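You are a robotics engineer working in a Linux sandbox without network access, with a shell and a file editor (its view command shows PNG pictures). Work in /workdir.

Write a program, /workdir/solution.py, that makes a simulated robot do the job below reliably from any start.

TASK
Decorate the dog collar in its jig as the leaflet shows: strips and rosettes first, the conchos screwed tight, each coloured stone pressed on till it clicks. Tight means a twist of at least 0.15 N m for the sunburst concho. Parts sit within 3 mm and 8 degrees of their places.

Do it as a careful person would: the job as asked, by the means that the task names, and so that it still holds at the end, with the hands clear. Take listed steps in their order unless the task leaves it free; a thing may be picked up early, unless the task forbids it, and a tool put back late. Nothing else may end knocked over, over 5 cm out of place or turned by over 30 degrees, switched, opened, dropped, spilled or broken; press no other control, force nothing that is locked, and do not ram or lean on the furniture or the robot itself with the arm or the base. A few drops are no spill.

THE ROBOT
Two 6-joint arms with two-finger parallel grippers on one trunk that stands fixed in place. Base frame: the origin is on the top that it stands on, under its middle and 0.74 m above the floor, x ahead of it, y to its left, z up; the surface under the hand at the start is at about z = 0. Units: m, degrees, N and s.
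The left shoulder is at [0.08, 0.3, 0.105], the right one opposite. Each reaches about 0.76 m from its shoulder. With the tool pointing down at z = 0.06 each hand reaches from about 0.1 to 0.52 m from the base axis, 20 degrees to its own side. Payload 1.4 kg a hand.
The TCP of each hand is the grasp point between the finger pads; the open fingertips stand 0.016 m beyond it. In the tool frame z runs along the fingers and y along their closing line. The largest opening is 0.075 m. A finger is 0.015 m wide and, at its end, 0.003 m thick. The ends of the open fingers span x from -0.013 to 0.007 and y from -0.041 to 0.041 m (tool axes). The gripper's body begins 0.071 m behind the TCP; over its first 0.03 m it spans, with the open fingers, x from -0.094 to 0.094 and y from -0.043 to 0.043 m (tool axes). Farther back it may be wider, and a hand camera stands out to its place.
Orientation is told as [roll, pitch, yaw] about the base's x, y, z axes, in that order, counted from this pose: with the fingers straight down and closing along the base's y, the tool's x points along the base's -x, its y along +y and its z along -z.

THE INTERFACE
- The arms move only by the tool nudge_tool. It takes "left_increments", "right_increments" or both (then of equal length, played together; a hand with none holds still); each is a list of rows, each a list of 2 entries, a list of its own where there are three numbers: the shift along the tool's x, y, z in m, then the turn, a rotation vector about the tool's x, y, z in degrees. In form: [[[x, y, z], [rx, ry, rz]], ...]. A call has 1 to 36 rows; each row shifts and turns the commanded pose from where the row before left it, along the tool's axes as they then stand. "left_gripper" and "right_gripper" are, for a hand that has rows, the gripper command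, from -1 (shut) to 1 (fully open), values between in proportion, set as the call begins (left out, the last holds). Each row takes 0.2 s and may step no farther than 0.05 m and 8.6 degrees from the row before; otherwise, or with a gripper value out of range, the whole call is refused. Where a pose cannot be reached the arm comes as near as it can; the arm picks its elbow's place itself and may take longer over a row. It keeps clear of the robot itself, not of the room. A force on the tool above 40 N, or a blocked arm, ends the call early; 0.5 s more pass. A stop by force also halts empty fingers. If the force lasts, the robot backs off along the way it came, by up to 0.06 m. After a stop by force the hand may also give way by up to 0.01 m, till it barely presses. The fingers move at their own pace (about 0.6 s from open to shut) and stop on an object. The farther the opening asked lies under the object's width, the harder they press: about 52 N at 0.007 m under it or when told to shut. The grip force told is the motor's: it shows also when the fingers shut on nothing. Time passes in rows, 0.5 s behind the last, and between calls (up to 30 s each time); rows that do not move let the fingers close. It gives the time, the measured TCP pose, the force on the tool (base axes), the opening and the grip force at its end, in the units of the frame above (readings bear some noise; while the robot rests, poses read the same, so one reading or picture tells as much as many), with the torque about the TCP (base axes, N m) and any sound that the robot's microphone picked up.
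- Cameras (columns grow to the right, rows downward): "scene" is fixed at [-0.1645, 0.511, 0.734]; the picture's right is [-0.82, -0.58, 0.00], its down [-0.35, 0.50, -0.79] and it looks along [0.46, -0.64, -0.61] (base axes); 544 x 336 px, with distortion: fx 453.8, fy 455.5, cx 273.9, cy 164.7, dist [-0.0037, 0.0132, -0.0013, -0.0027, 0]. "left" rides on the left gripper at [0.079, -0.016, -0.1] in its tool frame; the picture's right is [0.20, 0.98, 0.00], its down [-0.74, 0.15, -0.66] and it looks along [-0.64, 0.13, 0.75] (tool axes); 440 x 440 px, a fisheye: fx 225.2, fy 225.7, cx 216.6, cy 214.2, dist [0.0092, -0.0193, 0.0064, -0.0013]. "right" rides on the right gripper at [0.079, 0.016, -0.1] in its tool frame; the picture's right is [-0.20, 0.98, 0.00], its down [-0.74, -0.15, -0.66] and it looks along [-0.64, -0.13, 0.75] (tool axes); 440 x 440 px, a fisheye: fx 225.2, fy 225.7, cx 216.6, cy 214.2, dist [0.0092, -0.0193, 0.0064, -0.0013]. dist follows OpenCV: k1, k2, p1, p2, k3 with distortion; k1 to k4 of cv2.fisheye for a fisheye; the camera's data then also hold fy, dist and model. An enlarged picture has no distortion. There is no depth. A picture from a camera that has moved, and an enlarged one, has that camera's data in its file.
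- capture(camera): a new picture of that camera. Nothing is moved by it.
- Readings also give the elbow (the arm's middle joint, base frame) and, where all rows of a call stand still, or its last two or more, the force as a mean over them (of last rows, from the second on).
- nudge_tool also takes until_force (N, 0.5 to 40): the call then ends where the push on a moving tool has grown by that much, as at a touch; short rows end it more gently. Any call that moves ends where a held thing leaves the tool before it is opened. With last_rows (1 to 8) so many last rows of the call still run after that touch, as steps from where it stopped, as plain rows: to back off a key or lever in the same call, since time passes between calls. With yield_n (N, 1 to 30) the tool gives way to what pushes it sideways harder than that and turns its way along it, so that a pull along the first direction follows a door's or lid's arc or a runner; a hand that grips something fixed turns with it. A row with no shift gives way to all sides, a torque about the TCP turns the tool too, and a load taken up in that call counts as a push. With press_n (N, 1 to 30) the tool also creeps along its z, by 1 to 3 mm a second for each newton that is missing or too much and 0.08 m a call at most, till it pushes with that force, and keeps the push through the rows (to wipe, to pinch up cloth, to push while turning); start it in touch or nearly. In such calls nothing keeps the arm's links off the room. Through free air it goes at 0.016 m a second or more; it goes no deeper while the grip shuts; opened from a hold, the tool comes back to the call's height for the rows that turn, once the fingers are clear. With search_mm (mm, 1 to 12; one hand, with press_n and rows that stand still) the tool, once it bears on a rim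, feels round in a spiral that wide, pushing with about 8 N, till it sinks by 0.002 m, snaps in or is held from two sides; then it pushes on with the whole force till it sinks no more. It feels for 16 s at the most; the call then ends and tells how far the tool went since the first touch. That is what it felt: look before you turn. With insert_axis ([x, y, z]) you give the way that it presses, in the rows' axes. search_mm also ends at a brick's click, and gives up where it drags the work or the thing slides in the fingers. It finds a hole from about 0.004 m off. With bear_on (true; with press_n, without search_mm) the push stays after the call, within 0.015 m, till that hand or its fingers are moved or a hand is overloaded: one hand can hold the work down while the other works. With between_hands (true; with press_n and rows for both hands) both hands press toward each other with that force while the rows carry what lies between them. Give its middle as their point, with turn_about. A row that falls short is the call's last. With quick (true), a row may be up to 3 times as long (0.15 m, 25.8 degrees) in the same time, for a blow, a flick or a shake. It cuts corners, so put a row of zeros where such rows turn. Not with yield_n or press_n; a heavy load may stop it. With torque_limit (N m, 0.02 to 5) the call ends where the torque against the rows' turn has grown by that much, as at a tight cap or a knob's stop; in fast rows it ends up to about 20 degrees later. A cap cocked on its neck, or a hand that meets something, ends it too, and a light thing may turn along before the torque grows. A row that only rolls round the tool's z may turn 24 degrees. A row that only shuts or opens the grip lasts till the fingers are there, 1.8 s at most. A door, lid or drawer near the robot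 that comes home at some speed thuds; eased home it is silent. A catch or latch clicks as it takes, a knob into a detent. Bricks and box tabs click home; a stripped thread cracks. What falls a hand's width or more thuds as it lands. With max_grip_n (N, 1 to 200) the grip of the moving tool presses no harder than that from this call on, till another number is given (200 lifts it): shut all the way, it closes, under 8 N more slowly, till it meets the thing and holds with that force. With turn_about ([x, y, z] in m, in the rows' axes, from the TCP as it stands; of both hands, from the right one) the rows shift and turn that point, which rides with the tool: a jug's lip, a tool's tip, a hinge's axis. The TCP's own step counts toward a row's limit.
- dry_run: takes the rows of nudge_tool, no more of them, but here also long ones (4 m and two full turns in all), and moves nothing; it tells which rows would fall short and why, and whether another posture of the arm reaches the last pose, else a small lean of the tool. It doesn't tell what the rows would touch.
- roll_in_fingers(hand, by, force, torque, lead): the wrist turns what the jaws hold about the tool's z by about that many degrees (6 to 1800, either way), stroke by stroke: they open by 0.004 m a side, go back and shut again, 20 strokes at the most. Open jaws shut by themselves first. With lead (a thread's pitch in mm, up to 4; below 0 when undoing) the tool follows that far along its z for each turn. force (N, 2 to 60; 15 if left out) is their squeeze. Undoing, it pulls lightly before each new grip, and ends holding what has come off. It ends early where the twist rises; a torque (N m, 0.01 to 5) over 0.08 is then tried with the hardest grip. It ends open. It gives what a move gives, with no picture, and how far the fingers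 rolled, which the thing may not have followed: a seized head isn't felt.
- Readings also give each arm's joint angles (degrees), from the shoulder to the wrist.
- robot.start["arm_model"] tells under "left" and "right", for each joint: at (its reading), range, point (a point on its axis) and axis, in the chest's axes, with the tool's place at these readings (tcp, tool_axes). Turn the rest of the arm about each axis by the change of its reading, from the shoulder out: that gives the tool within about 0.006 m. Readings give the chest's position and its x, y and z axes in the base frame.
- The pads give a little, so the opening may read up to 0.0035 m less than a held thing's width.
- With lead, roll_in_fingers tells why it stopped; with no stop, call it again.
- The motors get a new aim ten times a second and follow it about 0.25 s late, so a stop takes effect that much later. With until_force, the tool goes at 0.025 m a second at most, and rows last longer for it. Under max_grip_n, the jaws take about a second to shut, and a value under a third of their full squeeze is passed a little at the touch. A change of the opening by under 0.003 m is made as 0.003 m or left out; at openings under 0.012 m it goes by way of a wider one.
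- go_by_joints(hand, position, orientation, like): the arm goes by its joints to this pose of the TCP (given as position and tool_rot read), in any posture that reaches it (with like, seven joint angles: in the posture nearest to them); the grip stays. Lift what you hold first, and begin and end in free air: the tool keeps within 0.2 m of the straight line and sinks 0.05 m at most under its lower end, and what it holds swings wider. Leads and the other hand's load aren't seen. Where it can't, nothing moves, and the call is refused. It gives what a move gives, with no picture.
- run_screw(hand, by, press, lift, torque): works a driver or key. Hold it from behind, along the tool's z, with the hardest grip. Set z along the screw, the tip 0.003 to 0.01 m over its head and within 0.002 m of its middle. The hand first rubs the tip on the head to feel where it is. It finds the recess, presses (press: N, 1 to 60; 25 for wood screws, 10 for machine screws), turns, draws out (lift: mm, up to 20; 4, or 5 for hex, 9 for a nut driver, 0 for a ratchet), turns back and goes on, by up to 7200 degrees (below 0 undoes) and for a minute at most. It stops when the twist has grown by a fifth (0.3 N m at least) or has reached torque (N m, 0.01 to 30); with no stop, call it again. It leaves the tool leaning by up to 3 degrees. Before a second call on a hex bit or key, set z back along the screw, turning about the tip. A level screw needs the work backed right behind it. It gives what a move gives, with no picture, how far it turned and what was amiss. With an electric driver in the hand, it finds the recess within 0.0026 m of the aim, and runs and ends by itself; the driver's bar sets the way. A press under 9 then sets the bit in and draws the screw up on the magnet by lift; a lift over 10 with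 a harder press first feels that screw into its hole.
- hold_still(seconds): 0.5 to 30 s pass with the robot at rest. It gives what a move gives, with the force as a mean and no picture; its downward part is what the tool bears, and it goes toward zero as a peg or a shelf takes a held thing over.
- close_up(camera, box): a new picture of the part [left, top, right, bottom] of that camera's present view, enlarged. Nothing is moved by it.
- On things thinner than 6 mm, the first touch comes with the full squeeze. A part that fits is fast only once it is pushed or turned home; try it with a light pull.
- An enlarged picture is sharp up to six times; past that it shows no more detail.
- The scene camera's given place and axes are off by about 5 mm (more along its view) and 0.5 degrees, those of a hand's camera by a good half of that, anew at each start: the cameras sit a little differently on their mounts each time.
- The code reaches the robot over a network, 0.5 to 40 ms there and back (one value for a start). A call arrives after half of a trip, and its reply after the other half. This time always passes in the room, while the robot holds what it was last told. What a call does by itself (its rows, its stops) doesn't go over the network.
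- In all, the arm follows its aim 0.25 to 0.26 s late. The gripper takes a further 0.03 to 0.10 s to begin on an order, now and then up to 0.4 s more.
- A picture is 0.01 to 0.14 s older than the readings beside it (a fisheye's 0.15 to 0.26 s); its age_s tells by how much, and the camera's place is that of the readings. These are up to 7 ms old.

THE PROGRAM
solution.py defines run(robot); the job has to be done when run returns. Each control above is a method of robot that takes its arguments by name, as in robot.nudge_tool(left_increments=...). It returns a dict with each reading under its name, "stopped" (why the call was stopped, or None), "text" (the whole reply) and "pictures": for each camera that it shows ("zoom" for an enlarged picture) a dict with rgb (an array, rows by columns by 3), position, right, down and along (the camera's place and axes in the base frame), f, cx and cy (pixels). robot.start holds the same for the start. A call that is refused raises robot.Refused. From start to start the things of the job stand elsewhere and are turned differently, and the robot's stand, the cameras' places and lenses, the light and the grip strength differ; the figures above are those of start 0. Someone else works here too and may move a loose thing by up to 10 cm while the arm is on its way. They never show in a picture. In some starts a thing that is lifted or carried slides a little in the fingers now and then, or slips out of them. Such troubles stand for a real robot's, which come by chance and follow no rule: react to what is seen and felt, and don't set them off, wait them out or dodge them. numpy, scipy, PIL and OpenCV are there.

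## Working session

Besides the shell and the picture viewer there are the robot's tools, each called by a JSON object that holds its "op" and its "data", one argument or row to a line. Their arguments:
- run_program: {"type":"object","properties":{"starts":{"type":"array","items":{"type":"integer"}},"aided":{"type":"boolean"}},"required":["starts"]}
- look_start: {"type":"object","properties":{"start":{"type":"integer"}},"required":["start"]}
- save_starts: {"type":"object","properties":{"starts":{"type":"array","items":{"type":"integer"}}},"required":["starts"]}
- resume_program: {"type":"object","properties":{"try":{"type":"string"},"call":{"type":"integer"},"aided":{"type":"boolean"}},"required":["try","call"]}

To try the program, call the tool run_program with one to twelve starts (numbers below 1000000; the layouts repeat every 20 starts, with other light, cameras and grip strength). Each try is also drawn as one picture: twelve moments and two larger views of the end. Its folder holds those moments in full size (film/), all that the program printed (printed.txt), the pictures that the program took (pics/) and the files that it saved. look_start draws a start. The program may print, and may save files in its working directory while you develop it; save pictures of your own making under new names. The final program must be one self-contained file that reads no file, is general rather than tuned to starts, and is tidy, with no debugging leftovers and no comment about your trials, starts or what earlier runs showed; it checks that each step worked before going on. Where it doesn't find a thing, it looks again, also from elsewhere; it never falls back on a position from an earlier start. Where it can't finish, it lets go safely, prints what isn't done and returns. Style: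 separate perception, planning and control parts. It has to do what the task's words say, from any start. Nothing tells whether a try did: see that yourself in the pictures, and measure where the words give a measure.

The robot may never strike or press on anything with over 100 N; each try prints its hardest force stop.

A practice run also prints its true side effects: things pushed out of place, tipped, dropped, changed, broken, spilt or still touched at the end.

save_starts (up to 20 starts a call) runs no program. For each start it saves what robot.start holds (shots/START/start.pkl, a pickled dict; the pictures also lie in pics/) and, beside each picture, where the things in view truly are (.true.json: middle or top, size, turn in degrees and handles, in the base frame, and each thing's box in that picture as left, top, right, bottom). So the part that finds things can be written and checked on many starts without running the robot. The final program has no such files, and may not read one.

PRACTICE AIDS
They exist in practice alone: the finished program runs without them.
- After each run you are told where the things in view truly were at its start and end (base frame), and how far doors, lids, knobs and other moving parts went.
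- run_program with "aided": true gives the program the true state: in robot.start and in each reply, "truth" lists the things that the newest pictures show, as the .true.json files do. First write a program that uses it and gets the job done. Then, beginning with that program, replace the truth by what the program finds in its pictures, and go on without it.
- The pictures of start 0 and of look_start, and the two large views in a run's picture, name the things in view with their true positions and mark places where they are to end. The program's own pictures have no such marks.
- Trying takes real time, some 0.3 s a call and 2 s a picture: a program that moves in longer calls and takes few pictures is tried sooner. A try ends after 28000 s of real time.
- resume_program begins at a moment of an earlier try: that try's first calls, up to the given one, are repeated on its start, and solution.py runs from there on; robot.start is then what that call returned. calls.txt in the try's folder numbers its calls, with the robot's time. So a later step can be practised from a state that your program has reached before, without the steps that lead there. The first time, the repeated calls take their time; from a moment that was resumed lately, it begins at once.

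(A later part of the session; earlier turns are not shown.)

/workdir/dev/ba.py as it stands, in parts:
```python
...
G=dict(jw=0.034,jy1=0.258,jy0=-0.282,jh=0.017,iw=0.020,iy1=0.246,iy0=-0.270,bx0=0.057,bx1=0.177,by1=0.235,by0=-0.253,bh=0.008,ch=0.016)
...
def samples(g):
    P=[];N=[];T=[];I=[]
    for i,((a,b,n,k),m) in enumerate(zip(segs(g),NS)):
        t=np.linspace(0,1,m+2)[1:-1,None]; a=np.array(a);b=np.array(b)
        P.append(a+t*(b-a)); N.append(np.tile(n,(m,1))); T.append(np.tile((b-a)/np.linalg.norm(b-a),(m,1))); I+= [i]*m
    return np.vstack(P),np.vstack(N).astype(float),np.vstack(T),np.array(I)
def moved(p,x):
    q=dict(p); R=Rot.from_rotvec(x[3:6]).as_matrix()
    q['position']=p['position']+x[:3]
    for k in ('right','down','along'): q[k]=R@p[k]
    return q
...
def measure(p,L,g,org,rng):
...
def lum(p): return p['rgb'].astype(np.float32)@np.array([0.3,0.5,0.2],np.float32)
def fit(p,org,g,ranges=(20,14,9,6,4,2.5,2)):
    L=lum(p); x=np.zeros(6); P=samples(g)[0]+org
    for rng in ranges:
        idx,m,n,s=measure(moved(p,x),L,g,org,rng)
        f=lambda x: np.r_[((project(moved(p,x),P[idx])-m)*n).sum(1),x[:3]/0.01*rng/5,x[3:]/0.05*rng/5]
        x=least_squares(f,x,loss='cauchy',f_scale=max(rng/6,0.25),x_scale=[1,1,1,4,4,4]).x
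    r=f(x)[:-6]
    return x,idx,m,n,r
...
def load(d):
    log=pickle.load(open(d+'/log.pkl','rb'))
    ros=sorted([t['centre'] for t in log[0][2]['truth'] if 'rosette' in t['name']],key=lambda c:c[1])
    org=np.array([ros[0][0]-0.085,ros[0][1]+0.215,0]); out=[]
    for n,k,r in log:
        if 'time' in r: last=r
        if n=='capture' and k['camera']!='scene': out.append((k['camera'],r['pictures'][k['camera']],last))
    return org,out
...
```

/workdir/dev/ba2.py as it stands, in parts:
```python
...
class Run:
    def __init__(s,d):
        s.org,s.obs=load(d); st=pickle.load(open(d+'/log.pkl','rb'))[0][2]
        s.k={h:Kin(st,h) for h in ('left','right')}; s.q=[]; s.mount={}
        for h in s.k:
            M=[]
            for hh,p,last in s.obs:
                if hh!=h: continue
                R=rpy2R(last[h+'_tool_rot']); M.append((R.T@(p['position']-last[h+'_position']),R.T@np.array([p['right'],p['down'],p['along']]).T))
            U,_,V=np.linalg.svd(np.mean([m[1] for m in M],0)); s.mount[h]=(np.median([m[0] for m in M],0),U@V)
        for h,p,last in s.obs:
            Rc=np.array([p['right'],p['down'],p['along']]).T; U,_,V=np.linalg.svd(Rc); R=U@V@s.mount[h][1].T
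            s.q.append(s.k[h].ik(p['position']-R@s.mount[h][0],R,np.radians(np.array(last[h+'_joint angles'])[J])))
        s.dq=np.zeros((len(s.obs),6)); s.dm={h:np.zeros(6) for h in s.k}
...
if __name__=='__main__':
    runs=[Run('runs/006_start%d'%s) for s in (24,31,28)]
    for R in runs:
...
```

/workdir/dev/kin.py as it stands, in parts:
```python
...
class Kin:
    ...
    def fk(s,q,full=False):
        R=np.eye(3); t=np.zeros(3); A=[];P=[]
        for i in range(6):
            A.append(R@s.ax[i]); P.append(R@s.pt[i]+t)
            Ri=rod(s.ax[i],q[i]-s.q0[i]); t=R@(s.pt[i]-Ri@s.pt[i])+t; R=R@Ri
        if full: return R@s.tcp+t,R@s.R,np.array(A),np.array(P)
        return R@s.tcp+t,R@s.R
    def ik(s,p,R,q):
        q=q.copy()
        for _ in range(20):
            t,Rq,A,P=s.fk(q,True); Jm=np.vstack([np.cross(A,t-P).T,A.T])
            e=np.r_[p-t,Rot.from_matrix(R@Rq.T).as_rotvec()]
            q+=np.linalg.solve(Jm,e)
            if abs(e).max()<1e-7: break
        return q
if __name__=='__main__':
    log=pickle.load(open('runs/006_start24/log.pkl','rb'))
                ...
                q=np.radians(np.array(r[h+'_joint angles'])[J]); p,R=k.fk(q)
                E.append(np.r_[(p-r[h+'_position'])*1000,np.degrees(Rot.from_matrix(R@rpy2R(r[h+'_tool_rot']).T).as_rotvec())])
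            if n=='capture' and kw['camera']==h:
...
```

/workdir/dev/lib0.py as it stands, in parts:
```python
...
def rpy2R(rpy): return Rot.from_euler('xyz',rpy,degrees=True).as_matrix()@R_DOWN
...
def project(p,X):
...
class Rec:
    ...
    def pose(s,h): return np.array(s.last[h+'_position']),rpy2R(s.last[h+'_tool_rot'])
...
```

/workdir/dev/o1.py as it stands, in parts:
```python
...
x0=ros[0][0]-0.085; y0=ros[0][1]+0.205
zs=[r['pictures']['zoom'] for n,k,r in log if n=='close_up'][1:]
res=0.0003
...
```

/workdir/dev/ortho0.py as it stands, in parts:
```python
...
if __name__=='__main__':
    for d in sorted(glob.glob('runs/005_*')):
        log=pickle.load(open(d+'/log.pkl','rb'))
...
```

```bash
cd /workdir; cat > dev/ba3.py <<'EOF'
import sys; sys.path.insert(0,'dev')
from ba import *
import glob
G['bx0']=0.060; G['bx1']=0.177
D=[]
for d in sorted(glob.glob('runs/005_*')):
    log=pickle.load(open(d+'/log.pkl','rb'))
    ros=sorted([t['centre'] for t in log[0][2]['truth'] if 'rosette' in t['name']],key=lambda c:c[1])
    org=np.array([ros[0][0]-0.085,ros[0][1]+0.215,0])
    pics=[r['pictures']['zoom'] for n,k,r in log if n=='close_up']
    full=[r['pictures']['scene'] for n,k,r in log if n=='capture'][0]
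    x=fit(full,org,G,(8,5,3,2,1.5))[0]
    pts=[]
    for j,p in enumerate(pics):
        rgb=p['rgb'].astype(float)
        for k,c in enumerate(ros):
            c=np.array([c[0],c[1],0.0175]); u=project(moved(p,x),c)[0]
            rad=0.018*p['f']/np.linalg.norm(c-p['position'])*1.3
            if min(u)<rad or u[0]>544-rad or u[1]>333-rad: continue
            m=((rgb[...,0]>2.3*rgb[...,1])&(rgb[...,2]>0.75*rgb[...,1])) if k==0 else (rgb[...,2]>1.4*rgb[...,0])
            n,l,st,ce=cv2.connectedComponentsWithStats(m.astype(np.uint8)); i=1+np.argmax(st[1:,4]*(np.linalg.norm(ce[1:]-u,axis=1)<rad)) if n>1 else 0
            if i==0: continue
            cnt=max(cv2.findContours((l==i).astype(np.uint8),0,1)[0],key=len); M=cv2.moments(cv2.convexHull(cnt))
            if M['m00']<100: continue
            pts.append((j,c,np.array([M['m10']/M['m00'],M['m01']/M['m00']])))
    D.append(dict(org=org,pics=pics,x=x,pts=pts)); print(d,x.round(4),len(pts))
keys=[k for k in G if k!='ch']
def unpack(v): return dict(G,**dict(zip(keys,v[:len(keys)]))),v[len(keys):].reshape(-1,6)
v=np.r_[[G[k] for k in keys],np.concatenate([d['x'] for d in D])]
for rng in (8,5,3,2):
    g,X=unpack(v)
    for d,x in zip(D,X): d['m']=[measure(moved(p,x),lum(p),g,d['org'],rng) for p in d['pics']]
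    def f(v):
        g,X=unpack(v); P=samples(g)[0]; r=[]
        for d,x in zip(D,X):
            for p,(idx,m,n,s) in zip(d['pics'],d['m']):
                if len(idx): r.append(((project(moved(p,x),P[idx]+d['org'])-m)*n).sum(1))
            for j,c,u in d['pts']: r.append(np.repeat(project(moved(d['pics'][j],x),c)[0]-u,10))
            r.append(x[:3]/0.01); r.append(x[3:]/0.02)
        return np.concatenate(r)
    s=least_squares(f,v,loss='cauchy',f_scale=max(rng/8,0.3),max_nfev=12); v=s.x
    print({k:round(a*1000,2) for k,a in unpack(v)[0].items()},np.median(abs(s.fun)))
g,X=unpack(v); print(X.round(4))
pickle.dump((g,X,D),open('dev/ba3.pkl','wb'))
EOF
time python3 dev/ba3.py
```

```text
runs/005_start22 [-0.0488  0.0019 -0.0463 -0.0095 -0.063  -0.0014] 3
runs/005_start24 [-0.0595  0.0801 -0.0462 -0.0687 -0.061  -0.0161] 0
runs/005_start26 [-0.0828 -0.009  -0.0326  0.0089 -0.088   0.0037] 3
runs/005_start28 [ 0.0025 -0.0014 -0.0032 -0.0023 -0.0007  0.0096] 4
runs/005_start31 [-0.1314  0.0336 -0.0442 -0.0296 -0.1361 -0.0174] 4
runs/005_start33 [ 0.0198 -0.     -0.0001 -0.0004  0.0174  0.0052] 4
runs/005_start35 [-0.074  -0.0026 -0.0113 -0.0002 -0.0724  0.004 ] 3
runs/005_start37 [-0.0676 -0.0125 -0.0577  0.017  -0.1096  0.0103] 3
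{'jw': np.float64(34.61), 'jy1': np.float64(257.66), 'jy0': np.float64(-279.36), 'jh': np.float64(14.59), 'iw': np.float64(19.86), 'iy1': np.float64(246.55), 'iy0': np.float64(-269.35), 'bx0': np.float64(62.22), 'bx1': np.float64(176.04), 'by1': np.float64(234.66), 'by0': np.float64(-254.59), 'bh': np.float64(6.22), 'ch': 16.0} 0.4536639252914909
{'jw': np.float64(34.54), 'jy1': np.float64(257.86), 'jy0': np.float64(-282.52), 'jh': np.float64(13.15), 'iw': np.float64(19.81), 'iy1': np.float64(246.37), 'iy0': np.float64(-270.29), 'bx0': np.float64(61.45), 'bx1': np.float64(173.56), 'by1': np.float64(235.21), 'by0': np.float64(-255.07), 'bh': np.float64(5.05), 'ch': 16.0} 0.3338428556315649
{'jw': np.float64(34.36), 'jy1': np.float64(257.73), 'jy0': np.float64(-282.86), 'jh': np.float64(14.06), 'iw': np.float64(19.68), 'iy1': np.float64(245.98), 'iy0': np.float64(-270.33), 'bx0': np.float64(61.26), 'bx1': np.float64(172.11), 'by1': np.float64(235.3), 'by0': np.float64(-255.07), 'bh': np.float64(5.04), 'ch': 16.0} 0.2415360127922267
{'jw': np.float64(34.02), 'jy1': np.float64(258.21), 'jy0': np.float64(-283.07), 'jh': np.float64(16.66), 'iw': np.float64(19.43), 'iy1': np.float64(246.39), 'iy0': np.float64(-270.64), 'bx0': np.float64(60.2), 'bx1': np.float64(168.82), 'by1': np.float64(234.74), 'by0': np.float64(-254.57), 'bh': np.float64(7.4), 'ch': 16.0} 0.17853843850075363
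[[ 0.0038  0.0158 -0.0078 -0.0209  0.0116 -0.0073]
 [ 0.0156  0.0042 -0.0023 -0.0036  0.0221  0.0041]
 [ 0.0072 -0.0003  0.0052  0.0008  0.0109  0.0004]
 [ 0.0112  0.002  -0.0024 -0.0067  0.0074  0.0073]
 [ 0.0189  0.002   0.0112 -0.0031  0.0216 -0.0104]
 [ 0.0179  0.0005  0.002  -0.0006  0.0151  0.0048]
 [ 0.0062  0.0003  0.025  -0.0021  0.0166  0.0025]
 [ 0.0074 -0.0104 -0.0141  0.0195 -0.0098  0.0084]]
real	0m17.298s
user	0m23.490s
sys	0m0.331s
```

```bash
cd /workdir; sed -i "s/G\['bx0'\]=0.060; G\['bx1'\]=0.177/G.update(bx0=0.060,bx1=0.166,jy0=-0.283,by0=-0.255)/; s/for rng in (8,5,3,2):/for rng in (10,6,4,3,2,2):/; s/max_nfev=12/max_nfev=25,x_scale=1e-3/; s/round(a\*1000,2)/round(float(a)*1000,2)/" dev/ba3.py; sed -i "s|x=fit(full,org,G,(8,5,3,2,1.5))\[0\]|x=fit(full,org,G,(10,8,6,5,3,2,1.5))[0]|" dev/ba3.py; python3 dev/ba3.py
```

```text
runs/005_start22 [ 0.0089  0.0079  0.009  -0.0114  0.0273 -0.002 ] 2
runs/005_start24 [ 0.051  -0.004   0.0074  0.0028  0.0582  0.0058] 0
runs/005_start26 [ 0.0431 -0.0007  0.0118  0.0004  0.0481  0.    ] 2
runs/005_start28 [ 0.0109  0.0046 -0.0078 -0.0103  0.0054  0.0049] 4
runs/005_start31 [ 0.0622  0.0136  0.0139 -0.0142  0.0652 -0.012 ] 4
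runs/005_start33 [ 0.0597  0.0124  0.0053 -0.0119  0.0571  0.0033] 4
runs/005_start35 [ 0.041   0.0032  0.0341 -0.0055  0.0533  0.0013] 1
runs/005_start37 [ 0.0171  0.0237  0.0008 -0.0097  0.0064 -0.0022] 3
{'jw': 34.07, 'jy1': 258.2, 'jy0': -283.04, 'jh': 15.99, 'iw': 19.67, 'iy1': 246.41, 'iy0': -270.51, 'bx0': 60.39, 'bx1': 169.49, 'by1': 234.83, 'by0': -254.48, 'bh': 6.98, 'ch': 16.0} 0.36492291098431173
{'jw': 34.06, 'jy1': 258.3, 'jy0': -283.13, 'jh': 16.26, 'iw': 19.64, 'iy1': 246.49, 'iy0': -270.6, 'bx0': 60.3, 'bx1': 169.14, 'by1': 234.8, 'by0': -254.51, 'bh': 7.14, 'ch': 16.0} 0.3227170379773957
{'jw': 34.09, 'jy1': 258.45, 'jy0': -283.18, 'jh': 16.7, 'iw': 19.59, 'iy1': 246.6, 'iy0': -270.67, 'bx0': 60.17, 'bx1': 168.55, 'by1': 234.76, 'by0': -254.4, 'bh': 7.46, 'ch': 16.0} 0.2455036396712339
{'jw': 34.15, 'jy1': 258.49, 'jy0': -283.17, 'jh': 16.78, 'iw': 19.58, 'iy1': 246.63, 'iy0': -270.68, 'bx0': 60.15, 'bx1': 168.4, 'by1': 234.75, 'by0': -254.35, 'bh': 7.51, 'ch': 16.0} 0.20092817659904655
{'jw': 34.21, 'jy1': 258.55, 'jy0': -283.18, 'jh': 16.73, 'iw': 19.58, 'iy1': 246.66, 'iy0': -270.69, 'bx0': 60.15, 'bx1': 168.36, 'by1': 234.76, 'by0': -254.34, 'bh': 7.48, 'ch': 16.0} 0.17359758715619816
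{'jw': 34.23, 'jy1': 258.54, 'jy0': -283.15, 'jh': 16.69, 'iw': 19.59, 'iy1': 246.65, 'iy0': -270.66, 'bx0': 60.17, 'bx1': 168.39, 'by1': 234.76, 'by0': -254.32, 'bh': 7.46, 'ch': 16.0} 0.16436779978231592
[[ 0.007   0.0072  0.0128 -0.0087  0.026  -0.0002]
 [ 0.0279  0.004   0.0015 -0.0034  0.0343  0.0042]
 [ 0.0201 -0.0043  0.008   0.0047  0.024   0.0015]
 [ 0.0137  0.0012  0.0026 -0.0047  0.0127  0.0084]
 [ 0.031  -0.0001  0.0135 -0.0011  0.0336 -0.01  ]
 [ 0.0304 -0.0028  0.0049  0.0025  0.0275  0.0054]
 [ 0.0198 -0.0038  0.0288  0.0017  0.0305  0.0039]
 [ 0.0196 -0.007   0.0035  0.0119  0.0097  0.0056]]
```

```bash
cd /workdir; cat > dev/ba4.py <<'EOF'
import sys; sys.path.insert(0,'dev')
from ba import *
from kin import *
from scipy.sparse import lil_matrix
G.update(jw=0.034,jy1=0.258,jy0=-0.283,jh=0.017,iw=0.0196,iy1=0.2466,iy0=-0.2707,bx0=0.060,bx1=0.168,by1=0.235,by0=-0.255,bh=0.008)
ROS=np.array([[0.085,-0.215,0.0175],[0.085,0.075,0.0175],[0.085,0.195,0.0175]])
def rospts(p,org):
    rgb=p['rgb'].astype(float); out=[]
    for k,c in enumerate(ROS):
        c=c+org; u=project(p,c)[0]; rad=0.018*p['f']/np.linalg.norm(c-p['position'])*1.2
        if min(u)<rad or u[0]>440-rad or u[1]>440-rad or np.hypot(*(u-215))>228-rad: continue
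        m=((rgb[...,0]>2.3*rgb[...,1])&(rgb[...,2]>0.75*rgb[...,1])) if k==0 else (rgb[...,2]>1.4*rgb[...,0])&(rgb[...,2]>35)
        n,l,st,ce=cv2.connectedComponentsWithStats(m.astype(np.uint8))
        if n<2: continue
        sc=st[1:,4]*(np.linalg.norm(ce[1:]-u,axis=1)<25); i=1+np.argmax(sc)
        if sc.max()<30: continue
        a=np.linspace(0,2*np.pi,24,endpoint=False); ring=np.vstack([c+np.c_[0.0177*np.cos(a),0.0177*np.sin(a),0*a+dz] for dz in (-.0015,.0015)])
        Mm=cv2.moments(cv2.convexHull(project(p,ring).astype(np.float32)))
        cnt=max(cv2.findContours((l==i).astype(np.uint8),0,1)[0],key=len); M=cv2.moments(cv2.convexHull(cnt))
        if abs(np.sqrt(M['m00']/np.pi)+0.4-np.sqrt(Mm['m00']/np.pi))>0.7: continue
        out.append((k,np.array([M['m10']/M['m00'],M['m01']/M['m00']])-np.array([Mm['m10']/Mm['m00'],Mm['m01']/Mm['m00']])+u))
    return out
def fit2(p,org,g,x,ranges):
    L=lum(p); P=samples(g)[0]+org; x0=x.copy()
    for rng in ranges:
        q=moved(p,x); idx,m,n,s=measure(q,L,g,org,rng); pts=rospts(q,org)
        def f(x):
            q=moved(p,x)
            return np.concatenate([((project(q,P[idx])-m)*n).sum(1)]+[np.repeat((project(q,ROS[k]+org)[0]-u)*0.5,20) for k,u in pts]+[(x-x0)[:3]/0.01*max(1,rng/3),(x-x0)[3:]/0.05*max(1,rng/3)])
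        x=least_squares(f,x,loss='cauchy',f_scale=max(rng/6,0.25),x_scale=[1,1,1,4,4,4]).x
    r=f(x)[:len(idx)]
    return x,(idx,m,n,pts),(abs(r)<0.4)
if __name__=='__main__':
    A=[]
    for s in (24,31,28):
        org,obs=load('runs/006_start%d'%s)
        for h,p,last in obs:
            tcp=np.array(last[h+'_position']); d=tcp[:2]-[0.06,0.3 if h=='left' else -0.3]; d/=np.linalg.norm(d)
            best=None
            for tilt in (2,4,6):
              for dz in (0,-0.008):
                w=np.radians(tilt)*np.array([d[1],-d[0],0]); x=np.r_[np.cross(w,p['position']-tcp)+[0,0,dz],w]
                x,m,inl=fit2(p,org,G,x,(12,8,5,3,2))
                sc=inl.sum()+20*len(m[3])
                if best is None or sc>best[0]: best=(sc,x,m,inl)
            A.append(dict(s=s,h=h,p=p,last=last,org=org,x=best[1],m=best[2],inl=best[3]))
    pickle.dump(A,open('dev/ba4.pkl','wb'))
EOF
time python3 dev/ba4.py
cat > dev/ba5.py <<'EOF'
import sys; sys.path.insert(0,'dev')
from ba4 import *
A=pickle.load(open('dev/ba4.pkl','rb')); A=[a for a in A if a['inl'].mean()>0.6 and len(a['m'][3])>0]; print(len(A))
keys=[k for k in G if k!='ch']; g=dict(G)
for it in range(5):
    # Schur-style: linearise each picture, eliminate its pose
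    H=np.zeros((len(keys),)*2); b=np.zeros(len(keys)); R=[]
    for a in A:
        a['x'],a['m'],a['inl']=fit2(a['p'],a['org'],g,a['x'],(2,))
        idx,m,n,pts=a['m']
        def f(v):
            gg=dict(g,**{k:g[k]+d for k,d in zip(keys,v[6:])}); q=moved(a['p'],a['x']+v[:6]); P=samples(gg)[0]+a['org']
            return np.concatenate([((project(q,P[idx])-m)*n).sum(1)]+[np.repeat((project(q,ROS[k]+a['org'])[0]-u)*0.5,20) for k,u in pts])
        z=np.zeros(6+len(keys)); r=f(z); Jm=np.array([(f(z+1e-6*e)-r)/1e-6 for e in np.eye(len(z))]).T; w=1/(1+(r/0.3)**2); R.append(r)
        M=Jm.T@(Jm*w[:,None]); c=Jm.T@(r*w); K=M[6:,:6]@np.linalg.inv(M[:6,:6]+np.eye(6)*1e2)
        H+=M[6:,6:]-K@M[:6,6:]; b+=c[6:]-K@c[:6]
    d=-np.linalg.solve(H,b); g.update({k:g[k]+x for k,x in zip(keys,d)})
    print({k:round(float(a)*1000,2) for k,a in g.items()},np.median(abs(np.concatenate(R))))
pickle.dump((g,A),open('dev/ba5.pkl','wb'))
EOF
time python3 dev/ba5.py
```

```text
103
{'jw': 34.24, 'jy1': 258.2, 'jy0': -283.72, 'jh': 16.18, 'iw': 19.71, 'iy1': 246.56, 'iy0': -270.76, 'bx0': 60.08, 'bx1': 169.08, 'by1': 234.95, 'by0': -254.91, 'bh': 7.76, 'ch': 16.0} 0.17074554161816397
{'jw': 34.31, 'jy1': 258.27, 'jy0': -283.69, 'jh': 15.92, 'iw': 19.74, 'iy1': 246.5, 'iy0': -270.46, 'bx0': 60.08, 'bx1': 169.39, 'by1': 234.94, 'by0': -254.77, 'bh': 7.67, 'ch': 16.0} 0.13049636012347113
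{'jw': 34.33, 'jy1': 258.3, 'jy0': -283.55, 'jh': 15.84, 'iw': 19.75, 'iy1': 246.46, 'iy0': -270.16, 'bx0': 60.07, 'bx1': 169.48, 'by1': 234.93, 'by0': -254.63, 'bh': 7.65, 'ch': 16.0} 0.12514311910843479
{'jw': 34.34, 'jy1': 258.33, 'jy0': -283.47, 'jh': 15.81, 'iw': 19.75, 'iy1': 246.44, 'iy0': -270.0, 'bx0': 60.06, 'bx1': 169.51, 'by1': 234.93, 'by0': -254.57, 'bh': 7.64, 'ch': 16.0} 0.12333761434547016
{'jw': 34.34, 'jy1': 258.35, 'jy0': -283.43, 'jh': 15.79, 'iw': 19.75, 'iy1': 246.42, 'iy0': -269.91, 'bx0': 60.05, 'bx1': 169.52, 'by1': 234.92, 'by0': -254.55, 'bh': 7.63, 'ch': 16.0} 0.12302792589170508
real	1m24.272s
user	1m25.839s
sys	0m5.731s

real	0m16.168s
user	0m14.835s
sys	0m2.379s
```

```bash
cd /workdir; cat > dev/ba6.py <<'EOF'
import sys; sys.path.insert(0,'dev')
from ba4 import *
np.set_printoptions(suppress=True,linewidth=170)
g,A=pickle.load(open('dev/ba5.pkl','rb'))
out=[]
for s in (24,31,28):
    st=pickle.load(open('runs/006_start%d/log.pkl'%s,'rb'))[0][2]
    for h in ('right','left'):
        k=Kin(st,h); B=[a for a in A if a['s']==s and a['h']==h and a['inl'].mean()>0.7]
        rows=[]
        for a in B:
            last=a['last']; R=rpy2R(last[h+'_tool_rot']); t=np.array(last[h+'_position']); p=a['p']
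            Rw=Rot.from_rotvec(a['x'][3:]).as_matrix(); tt=p['position']+a['x'][:3]+Rw@(t-p['position'])
            q=k.ik(t,R,np.radians(np.array(last[h+'_joint angles'])[J])); q2=k.ik(tt,Rw@R,q)
            idx,m,n,pts=a['m']; P=samples(g)[0]+a['org']
            def f(x):
                qq=moved(p,x); return np.concatenate([((project(qq,P[idx])-m)*n).sum(1)[a['inl']]]+[np.repeat((project(qq,ROS[kk]+a['org'])[0]-u)*0.5,20) for kk,u in pts])
            r=f(a['x']); Jm=np.array([(f(a['x']+1e-6*e)-r)/1e-6 for e in np.eye(6)]).T
            out.append(dict(s=s,h=h,q=q,t=t,R=R,tt=tt,Rt=Rw@R,cam=p['position'],x=a['x'],info=Jm.T@Jm,k=k,force=last[h+'_force']))
            d=t[:2]-k.pt[0][:2]; az=np.arctan2(d[1],d[0]); Z=rod([0,0,1],az)
            rows.append(np.r_[np.degrees(q),Z.T@(tt-t)*1000,Z.T@np.degrees(a['x'][3:]),np.degrees(q2-q)])
        rows=np.array(rows); print(s,h,len(rows)); print(rows.mean(0)[6:].round(2)); print(rows.std(0)[6:].round(2))
        if s==24 and h=='right': print(rows[np.argsort(rows[:,5])].round(1))
pickle.dump(out,open('dev/ba6.pkl','wb'))
EOF
python3 dev/ba6.py
```

```text
24 right 14
[ 2.79 10.09 -0.95  0.17 -3.1  -1.1   1.55 -2.22  2.83 -3.74  0.02  2.65]
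[3.68 2.34 0.97 0.32 0.27 0.22 0.39 0.66 0.76 0.52 0.16 0.42]
[[ 26.7   1.6 107.   69.5  87.5 -78.5  -4.    8.1   0.8   0.5  -3.1  -1.1   1.7  -3.4   3.2  -3.1   0.1   2.8]
 [ 70.7  28.3  80.9  72.9  90.2 -71.    2.   13.   -2.7   0.   -2.4  -1.2   1.9  -1.2   2.3  -3.4   0.2   3.1]
 [ 35.4   8.9 109.2  60.4  93.6 -64.3  -3.1  11.1  -0.5   0.7  -2.9  -1.1   2.   -2.6   2.9  -3.1   0.    3.2]
 [ 31.3  12.3  90.8  78.4  86.8 -59.2  -1.9  10.8  -0.6   0.2  -3.1  -1.1   1.9  -3.    3.5  -3.8   0.2   3.1]
 [ 51.   26.6  71.6  81.5  90.5 -33.2   3.8  14.4  -2.1   0.3  -2.9  -1.2   1.9  -1.7   2.6  -3.8   0.1   3.1]
 [ 26.8  32.1  72.7  77.7  87.7 -27.1   0.7   9.3  -0.3   0.3  -3.4  -1.7   1.1  -3.2   4.4  -4.7  -0.2   2.7]
 [ 48.4  15.2 100.5  65.3  92.5 -20.6   2.5  12.3  -2.1   0.4  -2.9  -1.1   1.9  -1.7   2.1  -3.2  -0.1   3. ]
 [ 44.7  42.6  55.   83.1  92.1 -20.2   5.   12.2  -2.    0.3  -3.3  -1.2   1.4  -2.4   4.   -4.8  -0.1   2.6]
 [ 20.4  21.9  89.   70.7  91.8  -7.6   1.5   9.2  -0.9   0.5  -3.2  -0.9   1.1  -2.6   3.1  -3.7  -0.4   2.1]
 [ 48.7  24.8  81.4  70.8  89.7  18.    7.4  10.4  -1.8   0.1  -2.9  -1.2   1.4  -1.3   2.   -3.7   0.    2.6]
 [ 26.1   2.2 102.1  73.8  87.7  22.4   5.8   8.1  -0.4  -0.2  -3.4  -0.8   1.6  -2.1   1.9  -3.3   0.1   2.4]
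 [ 29.4  23.4  88.6  69.2  87.5  28.7   5.3   8.   -0.7  -0.2  -3.3  -0.8   1.2  -2.2   2.7  -3.9  -0.    2. ]
 [ 31.4  31.7  72.3  75.1  86.2  37.3   6.2   5.1   0.2  -0.3  -3.3  -1.2   0.7  -2.3   3.1  -4.3   0.1   1.9]
 [ 39.   13.1  88.9  76.5  90.3  40.8   8.    9.2  -0.4  -0.3  -3.3  -0.8   1.7  -1.5   1.7  -3.4   0.2   2.4]]
24 left 23
[  6.5  -10.34  -1.22   0.87  -4.48  -0.47   2.06  -2.79   3.67  -5.37   1.03   1.54]
[2.68 3.52 1.34 0.64 0.22 0.21 0.41 0.89 1.2  0.63 0.25 0.52]
31 right 13
[ 1.4   6.27 -2.68 -2.16 -2.01 -1.83  1.93 -1.45  2.32 -2.77  2.27  3.73]
[2.82 2.45 1.42 0.29 0.25 0.16 0.31 0.39 0.43 0.56 0.23 0.22]
31 left 22
[ 0.85  0.32  1.03  0.33  0.5  -2.99  0.35  0.56 -0.93  0.86  0.33 -2.65]
[1.05 1.41 0.87 0.19 0.24 0.24 0.23 0.32 0.46 0.29 0.22 0.15]
28 right 15
[ 2.29  5.34 -1.49  0.96 -1.62  1.21  0.56 -1.    1.27 -1.91 -0.97 -0.65]
[1.67 1.87 1.49 0.39 0.42 0.28 0.36 0.38 0.32 0.49 0.27 0.41]
28 left 16
[ 1.08  4.92 -2.88  1.69  0.7  -3.36  0.25  0.93 -0.54  0.3   1.69 -3.11]
[3.43 1.83 0.67 0.21 0.25 0.2  0.18 0.26 0.33 0.23 0.16 0.21]
```

```bash
cd /workdir; cat > dev/ba7.py <<'EOF'
import sys; sys.path.insert(0,'dev')
from ba4 import *
np.set_printoptions(suppress=True,linewidth=190)
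O=pickle.load(open('dev/ba6.pkl','rb'))
def torque(k,q):
    t,R,A,P=k.fk(q,True); gv=np.array([0,0,-9.81]); c6=t+R@[-0.03,0,-0.13]
    masses=[(1.4,(P[1]+P[2])/2,2),(0.9,(P[2]+P[3])/2,3),(0.45,P[3]*.3+P[4]*.7,4),(0.4,P[5],5),(0.8,c6,6)]
    return np.array([sum(m*A[i]@np.cross(c-P[i],gv) for m,c,n in masses if i<n) for i in range(6)])
def model(o,v):
    k=o['k']; dq=v[:6]+np.r_[0,v[15:18]*torque(k,o['q'])[1:4],0,0]
    t,R=k.fk(o['q']+dq); cam=o['R'].T@(o['cam']-o['t'])
    c=t+R@(cam+v[6:9])+v[12:15]; Rc=R@Rot.from_rotvec(v[9:12]).as_matrix()
    return np.r_[c-o['cam'],Rot.from_matrix(Rc@o['R'].T).as_rotvec()]
for name,sd in (('joints+mount',[.06]*6+[.003]*3+[.006]*3+[1e-6]*3+[1e-6]*3),('+base',[.06]*6+[.003]*3+[.006]*3+[.005]*3+[1e-6]*3),('+sag',[.06]*6+[.003]*3+[.006]*3+[1e-6]*3+[.01]*3),('all',[.06]*6+[.003]*3+[.006]*3+[.005]*3+[.01]*3)):
  print(name)
  for s in (24,31,28):
    for h in ('right','left'):
        B=[o for o in O if o['s']==s and o['h']==h]
        Ws=[np.linalg.cholesky(np.linalg.inv(np.linalg.inv(o['info']/0.5**2)+np.diag([.0005**2]*3+[.002**2]*3))).T for o in B]
        f=lambda v: np.concatenate([W@(model(o,v)-o['x']) for o,W in zip(B,Ws)]+[v/np.array(sd)])
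        v=least_squares(f,np.zeros(18),x_scale=np.array(sd),loss='soft_l1').x
        E=[]
        for o in B:
            e=model(o,v)-o['x']; E.append(np.r_[(e[:3]+np.cross(e[3:],o['t']-o['cam']))*1000,np.degrees(e[3:])])
        print(s,h[0],np.degrees(v[:6]).round(1),(v[6:9]*1e3).round(1),np.degrees(v[9:12]).round(1),(v[12:15]*1e3).round(1),np.degrees(v[15:]).round(2),'res',np.std(E,0).round(2))
EOF
python3 dev/ba7.py
```

```text
joints+mount
24 r [ 1.2 -2.3  3.9 -4.6  0.2  2.3] [-2.   2.3 -4.1] [-0.3 -0.2 -0. ] [-0.  0.  0.] [ 0. -0. -0.] res [0.64 2.26 2.22 0.2  0.2  0.22]
24 l [ 2.3 -3.1  4.2 -5.3  1.1  1.7] [-2.   2.4  0.3] [ 0.1 -0.4 -0.1] [-0. -0. -0.] [0. 0. 0.] res [0.88 3.13 2.67 0.2  0.12 0.21]
31 r [ 1.6 -0.9  3.2 -4.1  2.7  3.5] [ 1.7  2.4 -6.5] [-0.6 -0.1 -0. ] [-0.  0.  0.] [ 0. -0. -0.] res [1.15 1.03 1.63 0.23 0.2  0.16]
31 l [ 0.1  0.6  0.   0.   0.3 -2.8] [-0.5 -1.4 -3.9] [-0.2 -0.2  0.1] [ 0. -0. -0.] [0. 0. 0.] res [1.12 0.8  0.6  0.18 0.16 0.25]
28 r [ 0.5 -0.8  2.2 -2.8 -1.  -0.7] [-0.6  0.3 -4.3] [-0.1 -0.4 -0. ] [-0. -0.  0.] [0. 0. 0.] res [1.09 1.59 2.03 0.24 0.27 0.27]
28 l [ 0.5  0.7  0.2 -0.2  1.5 -2.9] [-0.8  2.1 -1.6] [-0.2  0.  -0. ] [ 0. -0.  0.] [-0.  0.  0.] res [1.01 0.72 0.89 0.16 0.16 0.23]
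+base
24 r [-0.3 -0.4  1.2 -3.9  0.   0.9] [-2.1  3.  -0.5] [-0.2 -0.1 -0.1] [-12.4   1.9   2.7] [ 0. -0. -0.] res [0.41 0.97 1.   0.21 0.16 0.22]
24 l [-0.  -0.   0.2 -4.4  0.9 -0.6] [-1.4  1.6 -1.8] [ 0.1 -0.3 -0. ] [-19.   -3.   -1.3] [0. 0. 0.] res [0.67 0.92 1.   0.2  0.1  0.21]
31 r [ 0.3  0.1  1.  -3.1  2.6  2.1] [ 2.1  3.1 -1.6] [-0.5 -0.1 -0. ] [-9.5  1.   1.5] [ 0. -0.  0.] res [0.61 1.41 1.05 0.22 0.17 0.15]
31 l [ 0.2  0.2  0.5  0.   0.3 -2.8] [-0.4 -1.4 -4.1] [-0.2 -0.2  0.1] [ 1.5 -1.7 -0.7] [0. 0. 0.] res [0.95 0.6  0.74 0.18 0.16 0.25]
28 r [-0.5  0.5  0.4 -2.2 -1.1 -1.7] [0.1 1.6 0.2] [-0.  -0.4 -0.1] [-7.2 -0.8  3.2] [0. 0. 0.] res [0.84 1.31 0.9  0.25 0.26 0.27]
28 l [ 0.2 -0.1  0.8  0.1  1.5 -3.2] [-1.1  1.8 -0.5] [-0.2 -0.  -0. ] [ 1.2 -3.5 -1.7] [-0.  0.  0.] res [0.82 0.64 0.72 0.16 0.16 0.23]
+sag
24 r [ 1.2 -4.   3.7 -4.   0.2  2.3] [-2.4  2.4 -1.2] [-0.3 -0.1 -0. ] [-0.  0.  0.] [ 0.2  -0.07  0.34] res [0.58 2.31 1.09 0.24 0.28 0.22]
24 l [ 2.2 -5.2  2.1 -5.   1.   1.6] [-2.   2.3  1.6] [-0.  -0.4 -0.1] [-0. -0. -0.] [0.24 0.37 0.41] res [0.86 3.07 1.34 0.23 0.27 0.21]
31 r [ 1.7 -2.4  2.6 -3.6  2.7  3.6] [ 1.4  2.1 -4.2] [-0.6 -0.2 -0. ] [-0.  0.  0.] [0.17 0.03 0.32] res [1.17 1.   0.93 0.19 0.22 0.16]
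31 l [ 0.1  0.5  0.2  0.2  0.3 -2.8] [-0.5 -1.4 -3. ] [-0.2 -0.2  0.1] [ 0. -0.  0.] [ 0.01 -0.06  0.83] res [1.08 0.79 0.59 0.18 0.16 0.25]
28 r [ 0.4 -2.1  2.3 -2.1 -1.  -0.7] [-1.   0.3 -1.6] [-0.2 -0.3 -0. ] [-0.  0.  0.] [ 0.16 -0.11  0.63] res [0.99 1.58 1.1  0.17 0.31 0.27]
28 l [ 0.4  1.5 -1.2 -0.3  1.5 -2.9] [-0.7  2.  -2.1] [-0.2  0.  -0. ] [ 0. -0.  0.] [-0.09  0.29  0.32] res [0.93 0.74 0.74 0.15 0.1  0.23]
all
24 r [-0.2 -1.2  1.5 -3.8  0.1  1. ] [-2.2  2.9  0. ] [-0.2 -0.1 -0.1] [-11.2   1.8   2.5] [ 0.06 -0.03 -0.01] res [0.4  0.88 0.92 0.2  0.17 0.22]
24 l [-0.  -0.5 -0.4 -4.4  0.9 -0.6] [-1.5  1.6 -0.8] [ 0.1 -0.3 -0. ] [-18.5  -3.3  -0.9] [0.04 0.14 0.34] res [0.64 0.88 0.95 0.2  0.12 0.21]
31 r [ 0.7 -1.4  1.7 -3.1  2.7  2.5] [ 1.9  2.8 -1.8] [-0.6 -0.1 -0. ] [-6.2  1.8  0.8] [0.12 0.   0.2 ] res [0.62 1.06 0.92 0.17 0.19 0.16]
31 l [ 0.2 -0.6  0.1  0.3  0.3 -2.8] [-0.6 -1.2 -3.1] [-0.1 -0.2  0.1] [ 2.2 -2.4 -1.3] [0.06 0.07 0.71] res [0.87 0.53 0.63 0.17 0.16 0.25]
28 r [-0.4 -0.7  0.7 -1.7 -1.  -1.5] [-0.5  1.4  1.3] [-0.1 -0.3 -0.1] [-5.7 -0.3  1.5] [ 0.09 -0.08  1.34] res [0.79 1.04 0.87 0.17 0.25 0.26]
28 l [ 0.1  0.4 -0.6  0.   1.5 -3.2] [-1.   1.7  0.4] [-0.2 -0.  -0. ] [ 0.4 -3.2 -0.1] [-0.04  0.24  0.75] res [0.72 0.72 0.76 0.16 0.12 0.23]
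```

```bash
cd /workdir; (cat dev/lib0.py; sed -n '3,/^if __name__/p' dev/kin.py | head -n -1) > dev/lib1.py; cat >> dev/lib1.py <<'EOF'
class JArm:
    def __init__(s,r,h): s.r=r; s.h=h; s.k=Kin(r.start,h)
    def q(s):
        p,R=s.r.pose(s.h); return s.k.ik(p,R,np.radians(np.array(s.r.last[s.h+'_joint angles'])[J]))
    def home(s,p,rpy):
        s.r.go_by_joints(hand=s.h,position=list(p),orientation=list(rpy)); s.p=np.array(p,float); s.R=rpy2R(rpy); s.qc=s.k.ik(s.p,s.R,s.q())
    def path(s,Q,**kw):
        rows=[]
        for q in Q:
            p,R=s.k.fk(q); rows.append([(s.R.T@(p-s.p)).tolist(),np.degrees(Rot.from_matrix(s.R.T@R).as_rotvec()).tolist()]); s.p,s.R,s.qc=p,R,q
        return s.r.nudge_tool(**{s.h+'_increments':rows},**kw)
EOF
cat dev/lib1.py > solution.py; cat >> solution.py <<'EOF'
def run(robot):
    r=Rec(robot); out=[]
    for h,sg in (('right',-1),('left',1)):
        a=JArm(r,h); a.home([0.24,sg*0.14,0.07],[0,0,0]); q0=a.qc.copy()
        out.append((h,'home',a.qc,a.q(),r.last))
        for d in list(np.arange(0.15,1.8,0.15))+list(np.arange(1.8,-1.8,-0.15))+list(np.arange(-1.8,0.1,0.15)):
            a.path([q0+np.radians(d)*np.array([1,1,-1,1,1,1])]); out.append((h,'sweep',a.qc,a.q(),r.last))
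        rng=np.random.default_rng(1)
        for n,amp,rep in ((8,1.0,1),(12,1.0,1),(8,1.0,2),(16,1.2,2),(8,1.6,1)):
          for t in range(6):
            qt=q0+np.radians(rng.uniform(-.5,.5,6))
            Q=[qt+np.radians(amp)*(1-i/n)*(-1)**i*np.array([.8,.8,.8,1.2,1.2,1.2])*np.array([1,1,-1,1,1,1]) for i in range(n) for _ in range(rep)]+[qt]
            a.path(Q); out.append((h,'dither %d %g %d'%(n,amp,rep),a.qc,a.q(),r.last))
        a.home([0.3,sg*0.3,0.15],[0,0,0]); out.append((h,'home',a.qc,a.q(),r.last))
    pickle.dump(out,open('out.pkl','wb'))
EOF
```

```text
(no output)
```

{"op": "run_program", "data": {
  "starts": [24,0]
}}

```text
start 24: the program ran to its end; ended at 304 s after 162 calls; force stops 0; side effects: none; picture: runs/007_start24/film.png
truly, at the start (base frame, m): leather overlay strip middle [0.397, 0.115, 0.018], turned -90.0 degrees; leather overlay strip middle [0.354, -0.151, 0.01], turned -97.0 degrees; leather rosette middle [0.325, 0.025, 0.018], turned -90.0 degrees; leather rosette middle [0.325, -0.265, 0.018], turned -90.0 degrees; leather rosette middle [0.325, 0.145, 0.018], turned -90.0 degrees; sunburst concho middle [0.275, 0.232, 0.005], turned 3.0 degrees; sunburst concho middle [0.455, -0.256, 0.005], turned -155.0 degrees; sunburst concho middle [0.451, -0.32, 0.005], turned -149.0 degrees; stone stud middle [0.36, -0.055, 0.014], turned 130.0 degrees; stone stud middle [0.444, 0.07, 0.006], turned 74.0 degrees; stone stud middle [0.451, 0.032, 0.006], turned -84.0 degrees; stone stud middle [0.434, -0.136, 0.006], turned -174.0 degrees; stone stud middle [0.343, 0.239, 0.006], turned -106.0 degrees; stone stud middle [0.152, -0.105, 0.006], turned -76.0 degrees; knurled pommel nut middle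 [0.365, 0.355, 0.011], turned 90.0 degrees; leather handle ring middle [0.29, 0.375, 0.007], turned -90.0 degrees
truly, at the end (base frame, m): leather overlay strip middle [0.397, 0.115, 0.018], turned -90.0 degrees; leather overlay strip middle [0.354, -0.151, 0.01], turned -97.0 degrees; leather rosette middle [0.325, 0.025, 0.018], turned -90.0 degrees; leather rosette middle [0.325, -0.265, 0.018], turned -90.0 degrees; leather rosette middle [0.325, 0.145, 0.018], turned -90.0 degrees; sunburst concho middle [0.275, 0.232, 0.005], turned 3.0 degrees; sunburst concho middle [0.455, -0.256, 0.005], turned -155.0 degrees; sunburst concho middle [0.451, -0.32, 0.005], turned -149.0 degrees; stone stud middle [0.36, -0.055, 0.014], turned 130.0 degrees; stone stud middle [0.444, 0.07, 0.006], turned 74.0 degrees; stone stud middle [0.451, 0.032, 0.006], turned -84.0 degrees; stone stud middle [0.434, -0.136, 0.006], turned -174.0 degrees; stone stud middle [0.343, 0.239, 0.006], turned -106.0 degrees; stone stud middle [0.152, -0.105, 0.006], turned -76.0 degrees; leather handle ring middle [0.29, 0.375, 0.007], turned -90.0 degrees; knurled pommel nut middle [0.365, 0.355, 0.011], turned 90.0 degrees

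start 0: the program ran to its end; ended at 300 s after 162 calls; force stops 0; side effects: none; picture: runs/007_start0/film.png
truly, at the start (base frame, m): leather overlay strip middle [0.34, 0.042, 0.018], turned -87.0 degrees; leather overlay strip middle [0.346, -0.282, 0.018], turned -90.0 degrees; leather rosette middle [0.275, -0.025, 0.018], turned -90.0 degrees; leather rosette middle [0.275, -0.315, 0.018], turned -90.0 degrees; leather rosette middle [0.275, 0.095, 0.018], turned -90.0 degrees; sunburst concho middle [0.257, 0.239, 0.005], turned 98.0 degrees; sunburst concho middle [0.235, -0.425, 0.005], turned -144.0 degrees; sunburst concho middle [0.255, -0.162, 0.013], turned 159.0 degrees; stone stud middle [0.309, -0.374, 0.006], turned -79.0 degrees; stone stud middle [0.384, -0.301, 0.006], turned -111.0 degrees; stone stud middle [0.285, -0.231, 0.014], turned -171.0 degrees; stone stud middle [0.398, -0.194, 0.006], turned -45.0 degrees; stone stud middle [0.39, -0.012, 0.006], turned 142.0 degrees; stone stud middle [0.315, 0.143, 0.01], turned 160.0 degrees; knurled pommel nut middle [0.315, 0.305, 0.011], turned 90.0 degrees; steel butt ring middle [0.32, 0.38, 0.005], turned -90.0 degrees
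truly, at the end (base frame, m): leather overlay strip middle [0.34, 0.042, 0.018], turned -87.0 degrees; leather overlay strip middle [0.346, -0.282, 0.018], turned -90.0 degrees; leather rosette middle [0.275, -0.025, 0.018], turned -90.0 degrees; leather rosette middle [0.275, -0.315, 0.018], turned -90.0 degrees; leather rosette middle [0.275, 0.095, 0.018], turned -90.0 degrees; sunburst concho middle [0.257, 0.239, 0.005], turned 98.0 degrees; sunburst concho middle [0.235, -0.425, 0.005], turned -144.0 degrees; sunburst concho middle [0.255, -0.162, 0.013], turned 159.0 degrees; stone stud middle [0.309, -0.374, 0.006], turned -79.0 degrees; stone stud middle [0.384, -0.301, 0.006], turned -111.0 degrees; stone stud middle [0.285, -0.231, 0.014], turned -171.0 degrees; stone stud middle [0.398, -0.194, 0.006], turned -45.0 degrees; stone stud middle [0.39, -0.012, 0.006], turned 142.0 degrees; stone stud middle [0.315, 0.143, 0.01], turned 160.0 degrees; knurled pommel nut middle [0.315, 0.305, 0.011], turned 90.0 degrees; leather handle ring middle [0.24, 0.325, 0.007], turned -90.0 degrees
```

```bash
cd /workdir; python3 -c "import matplotlib; print(matplotlib.__version__)"; cat > dev/plot.py <<'EOF'
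import cv2, numpy as np
def plot(series,w=400,h=300,title=''):
    im=np.full((h,w,3),255,np.uint8); X=np.concatenate([s[0] for s in series]); Y=np.concatenate([s[1] for s in series])
    x0,x1,y0,y1=X.min(),X.max()+1e-9,Y.min(),Y.max()+1e-9
    cols=[(255,0,0),(0,0,255),(0,150,0),(0,0,0),(200,0,200),(0,160,200)]
    f=lambda x,y:(int(40+(x-x0)/(x1-x0)*(w-50)),int(h-20-(y-y0)/(y1-y0)*(h-40)))
    if y0<0<y1: cv2.line(im,f(x0,0),f(x1,0),(200,200,200))
    for s,c in zip(series,cols*5):
        P=[f(a,b) for a,b in zip(*s)]
        for a,b in zip(P,P[1:]): cv2.line(im,a,b,c,1)
        for a in P: cv2.circle(im,a,1,c,-1)
    for t,p in (('%.3g'%y1,(0,24)),('%.3g'%y0,(0,h-20)),('%.3g'%x0,(35,h-4)),('%.3g'%x1,(w-40,h-4)),(title,(60,12))): cv2.putText(im,t,p,0,0.4,(0,0,0),1)
    return im
EOF
python3 - <<'EOF'
import sys; sys.path.insert(0,'dev')
from plot import *
import pickle
np.set_printoptions(suppress=True,linewidth=190)
ims=[]
for s in (24,0):
    out=pickle.load(open(f'runs/007_start{s}/out.pkl','rb'))
    for h in ('right','left'):
        S=[o for o in out if o[0]==h and o[1]=='sweep']
        c=np.degrees([o[2] for o in S]); q=np.degrees([o[3] for o in S])
        ims.append(np.hstack([plot([(c[:,j]-c[:,j].mean(),q[:,j]-c[:,j])],270,200,f'{s} {h} J{j+1}') for j in range(6)]))
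        for tag in sorted({o[1] for o in out if 'dith' in o[1]}):
            D=np.degrees([o[3]-o[2] for o in out if o[0]==h and o[1]==tag]); print(s,h,tag,D.mean(0).round(2),D.std(0).round(2))
cv2.imwrite('pics/a.png',np.vstack(ims))
EOF
```

```text
24 right dither 12 1 1 [ 0.14  0.2  -0.03 -0.03  0.01  0.07] [0.06 0.13 0.08 0.13 0.05 0.1 ]
24 right dither 16 1.2 2 [ 0.21  0.06 -0.01 -0.07 -0.03  0.21] [0.04 0.09 0.1  0.11 0.07 0.18]
24 right dither 8 1 1 [ 0.03  0.21 -0.04 -0.01  0.01  0.09] [0.05 0.15 0.11 0.04 0.1  0.12]
24 right dither 8 1 2 [ 0.18  0.17 -0.   -0.07  0.03  0.2 ] [0.03 0.12 0.08 0.05 0.06 0.05]
24 right dither 8 1.6 1 [ 0.18  0.17 -0.01 -0.08  0.03  0.2 ] [0.06 0.11 0.16 0.1  0.09 0.07]
24 left dither 12 1 1 [ 0.18  0.15  0.12 -0.06  0.13  0.02] [0.09 0.24 0.11 0.16 0.08 0.07]
24 left dither 16 1.2 2 [0.11 0.12 0.04 0.1  0.   0.11] [0.07 0.07 0.03 0.05 0.06 0.09]
24 left dither 8 1 1 [ 0.04  0.18 -0.03  0.08 -0.03 -0.08] [0.05 0.21 0.15 0.03 0.09 0.12]
24 left dither 8 1 2 [ 0.13  0.06  0.11 -0.01  0.06  0.26] [0.09 0.09 0.07 0.1  0.09 0.14]
24 left dither 8 1.6 1 [ 0.14  0.14 -0.03  0.09  0.01  0.06] [0.06 0.09 0.13 0.13 0.05 0.09]
0 right dither 12 1 1 [ 0.11  0.2   0.07 -0.12  0.04  0.13] [0.05 0.19 0.15 0.1  0.1  0.09]
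0 right dither 16 1.2 2 [ 0.21  0.15 -0.   -0.04 -0.06  0.15] [0.06 0.07 0.06 0.06 0.05 0.11]
0 right dither 8 1 1 [ 0.07  0.23 -0.04 -0.08 -0.02  0.06] [0.13 0.27 0.13 0.05 0.11 0.1 ]
0 right dither 8 1 2 [ 0.19  0.24  0.01 -0.09  0.08  0.22] [0.08 0.06 0.11 0.07 0.11 0.15]
0 right dither 8 1.6 1 [ 0.22  0.23 -0.1  -0.05  0.03  0.19] [0.08 0.04 0.09 0.1  0.09 0.09]
0 left dither 12 1 1 [0.09 0.06 0.01 0.02 0.08 0.04] [0.07 0.16 0.09 0.12 0.04 0.13]
0 left dither 16 1.2 2 [0.14 0.06 0.05 0.04 0.06 0.25] [0.08 0.12 0.08 0.05 0.07 0.13]
0 left dither 8 1 1 [ 0.03  0.13 -0.    0.01  0.02  0.04] [0.08 0.21 0.17 0.12 0.08 0.13]
0 left dither 8 1 2 [ 0.17  0.13  0.11 -0.03  0.11  0.19] [0.06 0.14 0.1  0.13 0.09 0.17]
0 left dither 8 1.6 1 [ 0.19  0.22 -0.05 -0.08  0.07  0.12] [0.06 0.12 0.06 0.09 0.05 0.09]Traceback (most recent call last):
  File "<string>", line 1, in <module>
    import matplotlib; print(matplotlib.__version__)
    ^^^^^^^^^^^^^^^^^
ModuleNotFoundError: No module named 'matplotlib'
```

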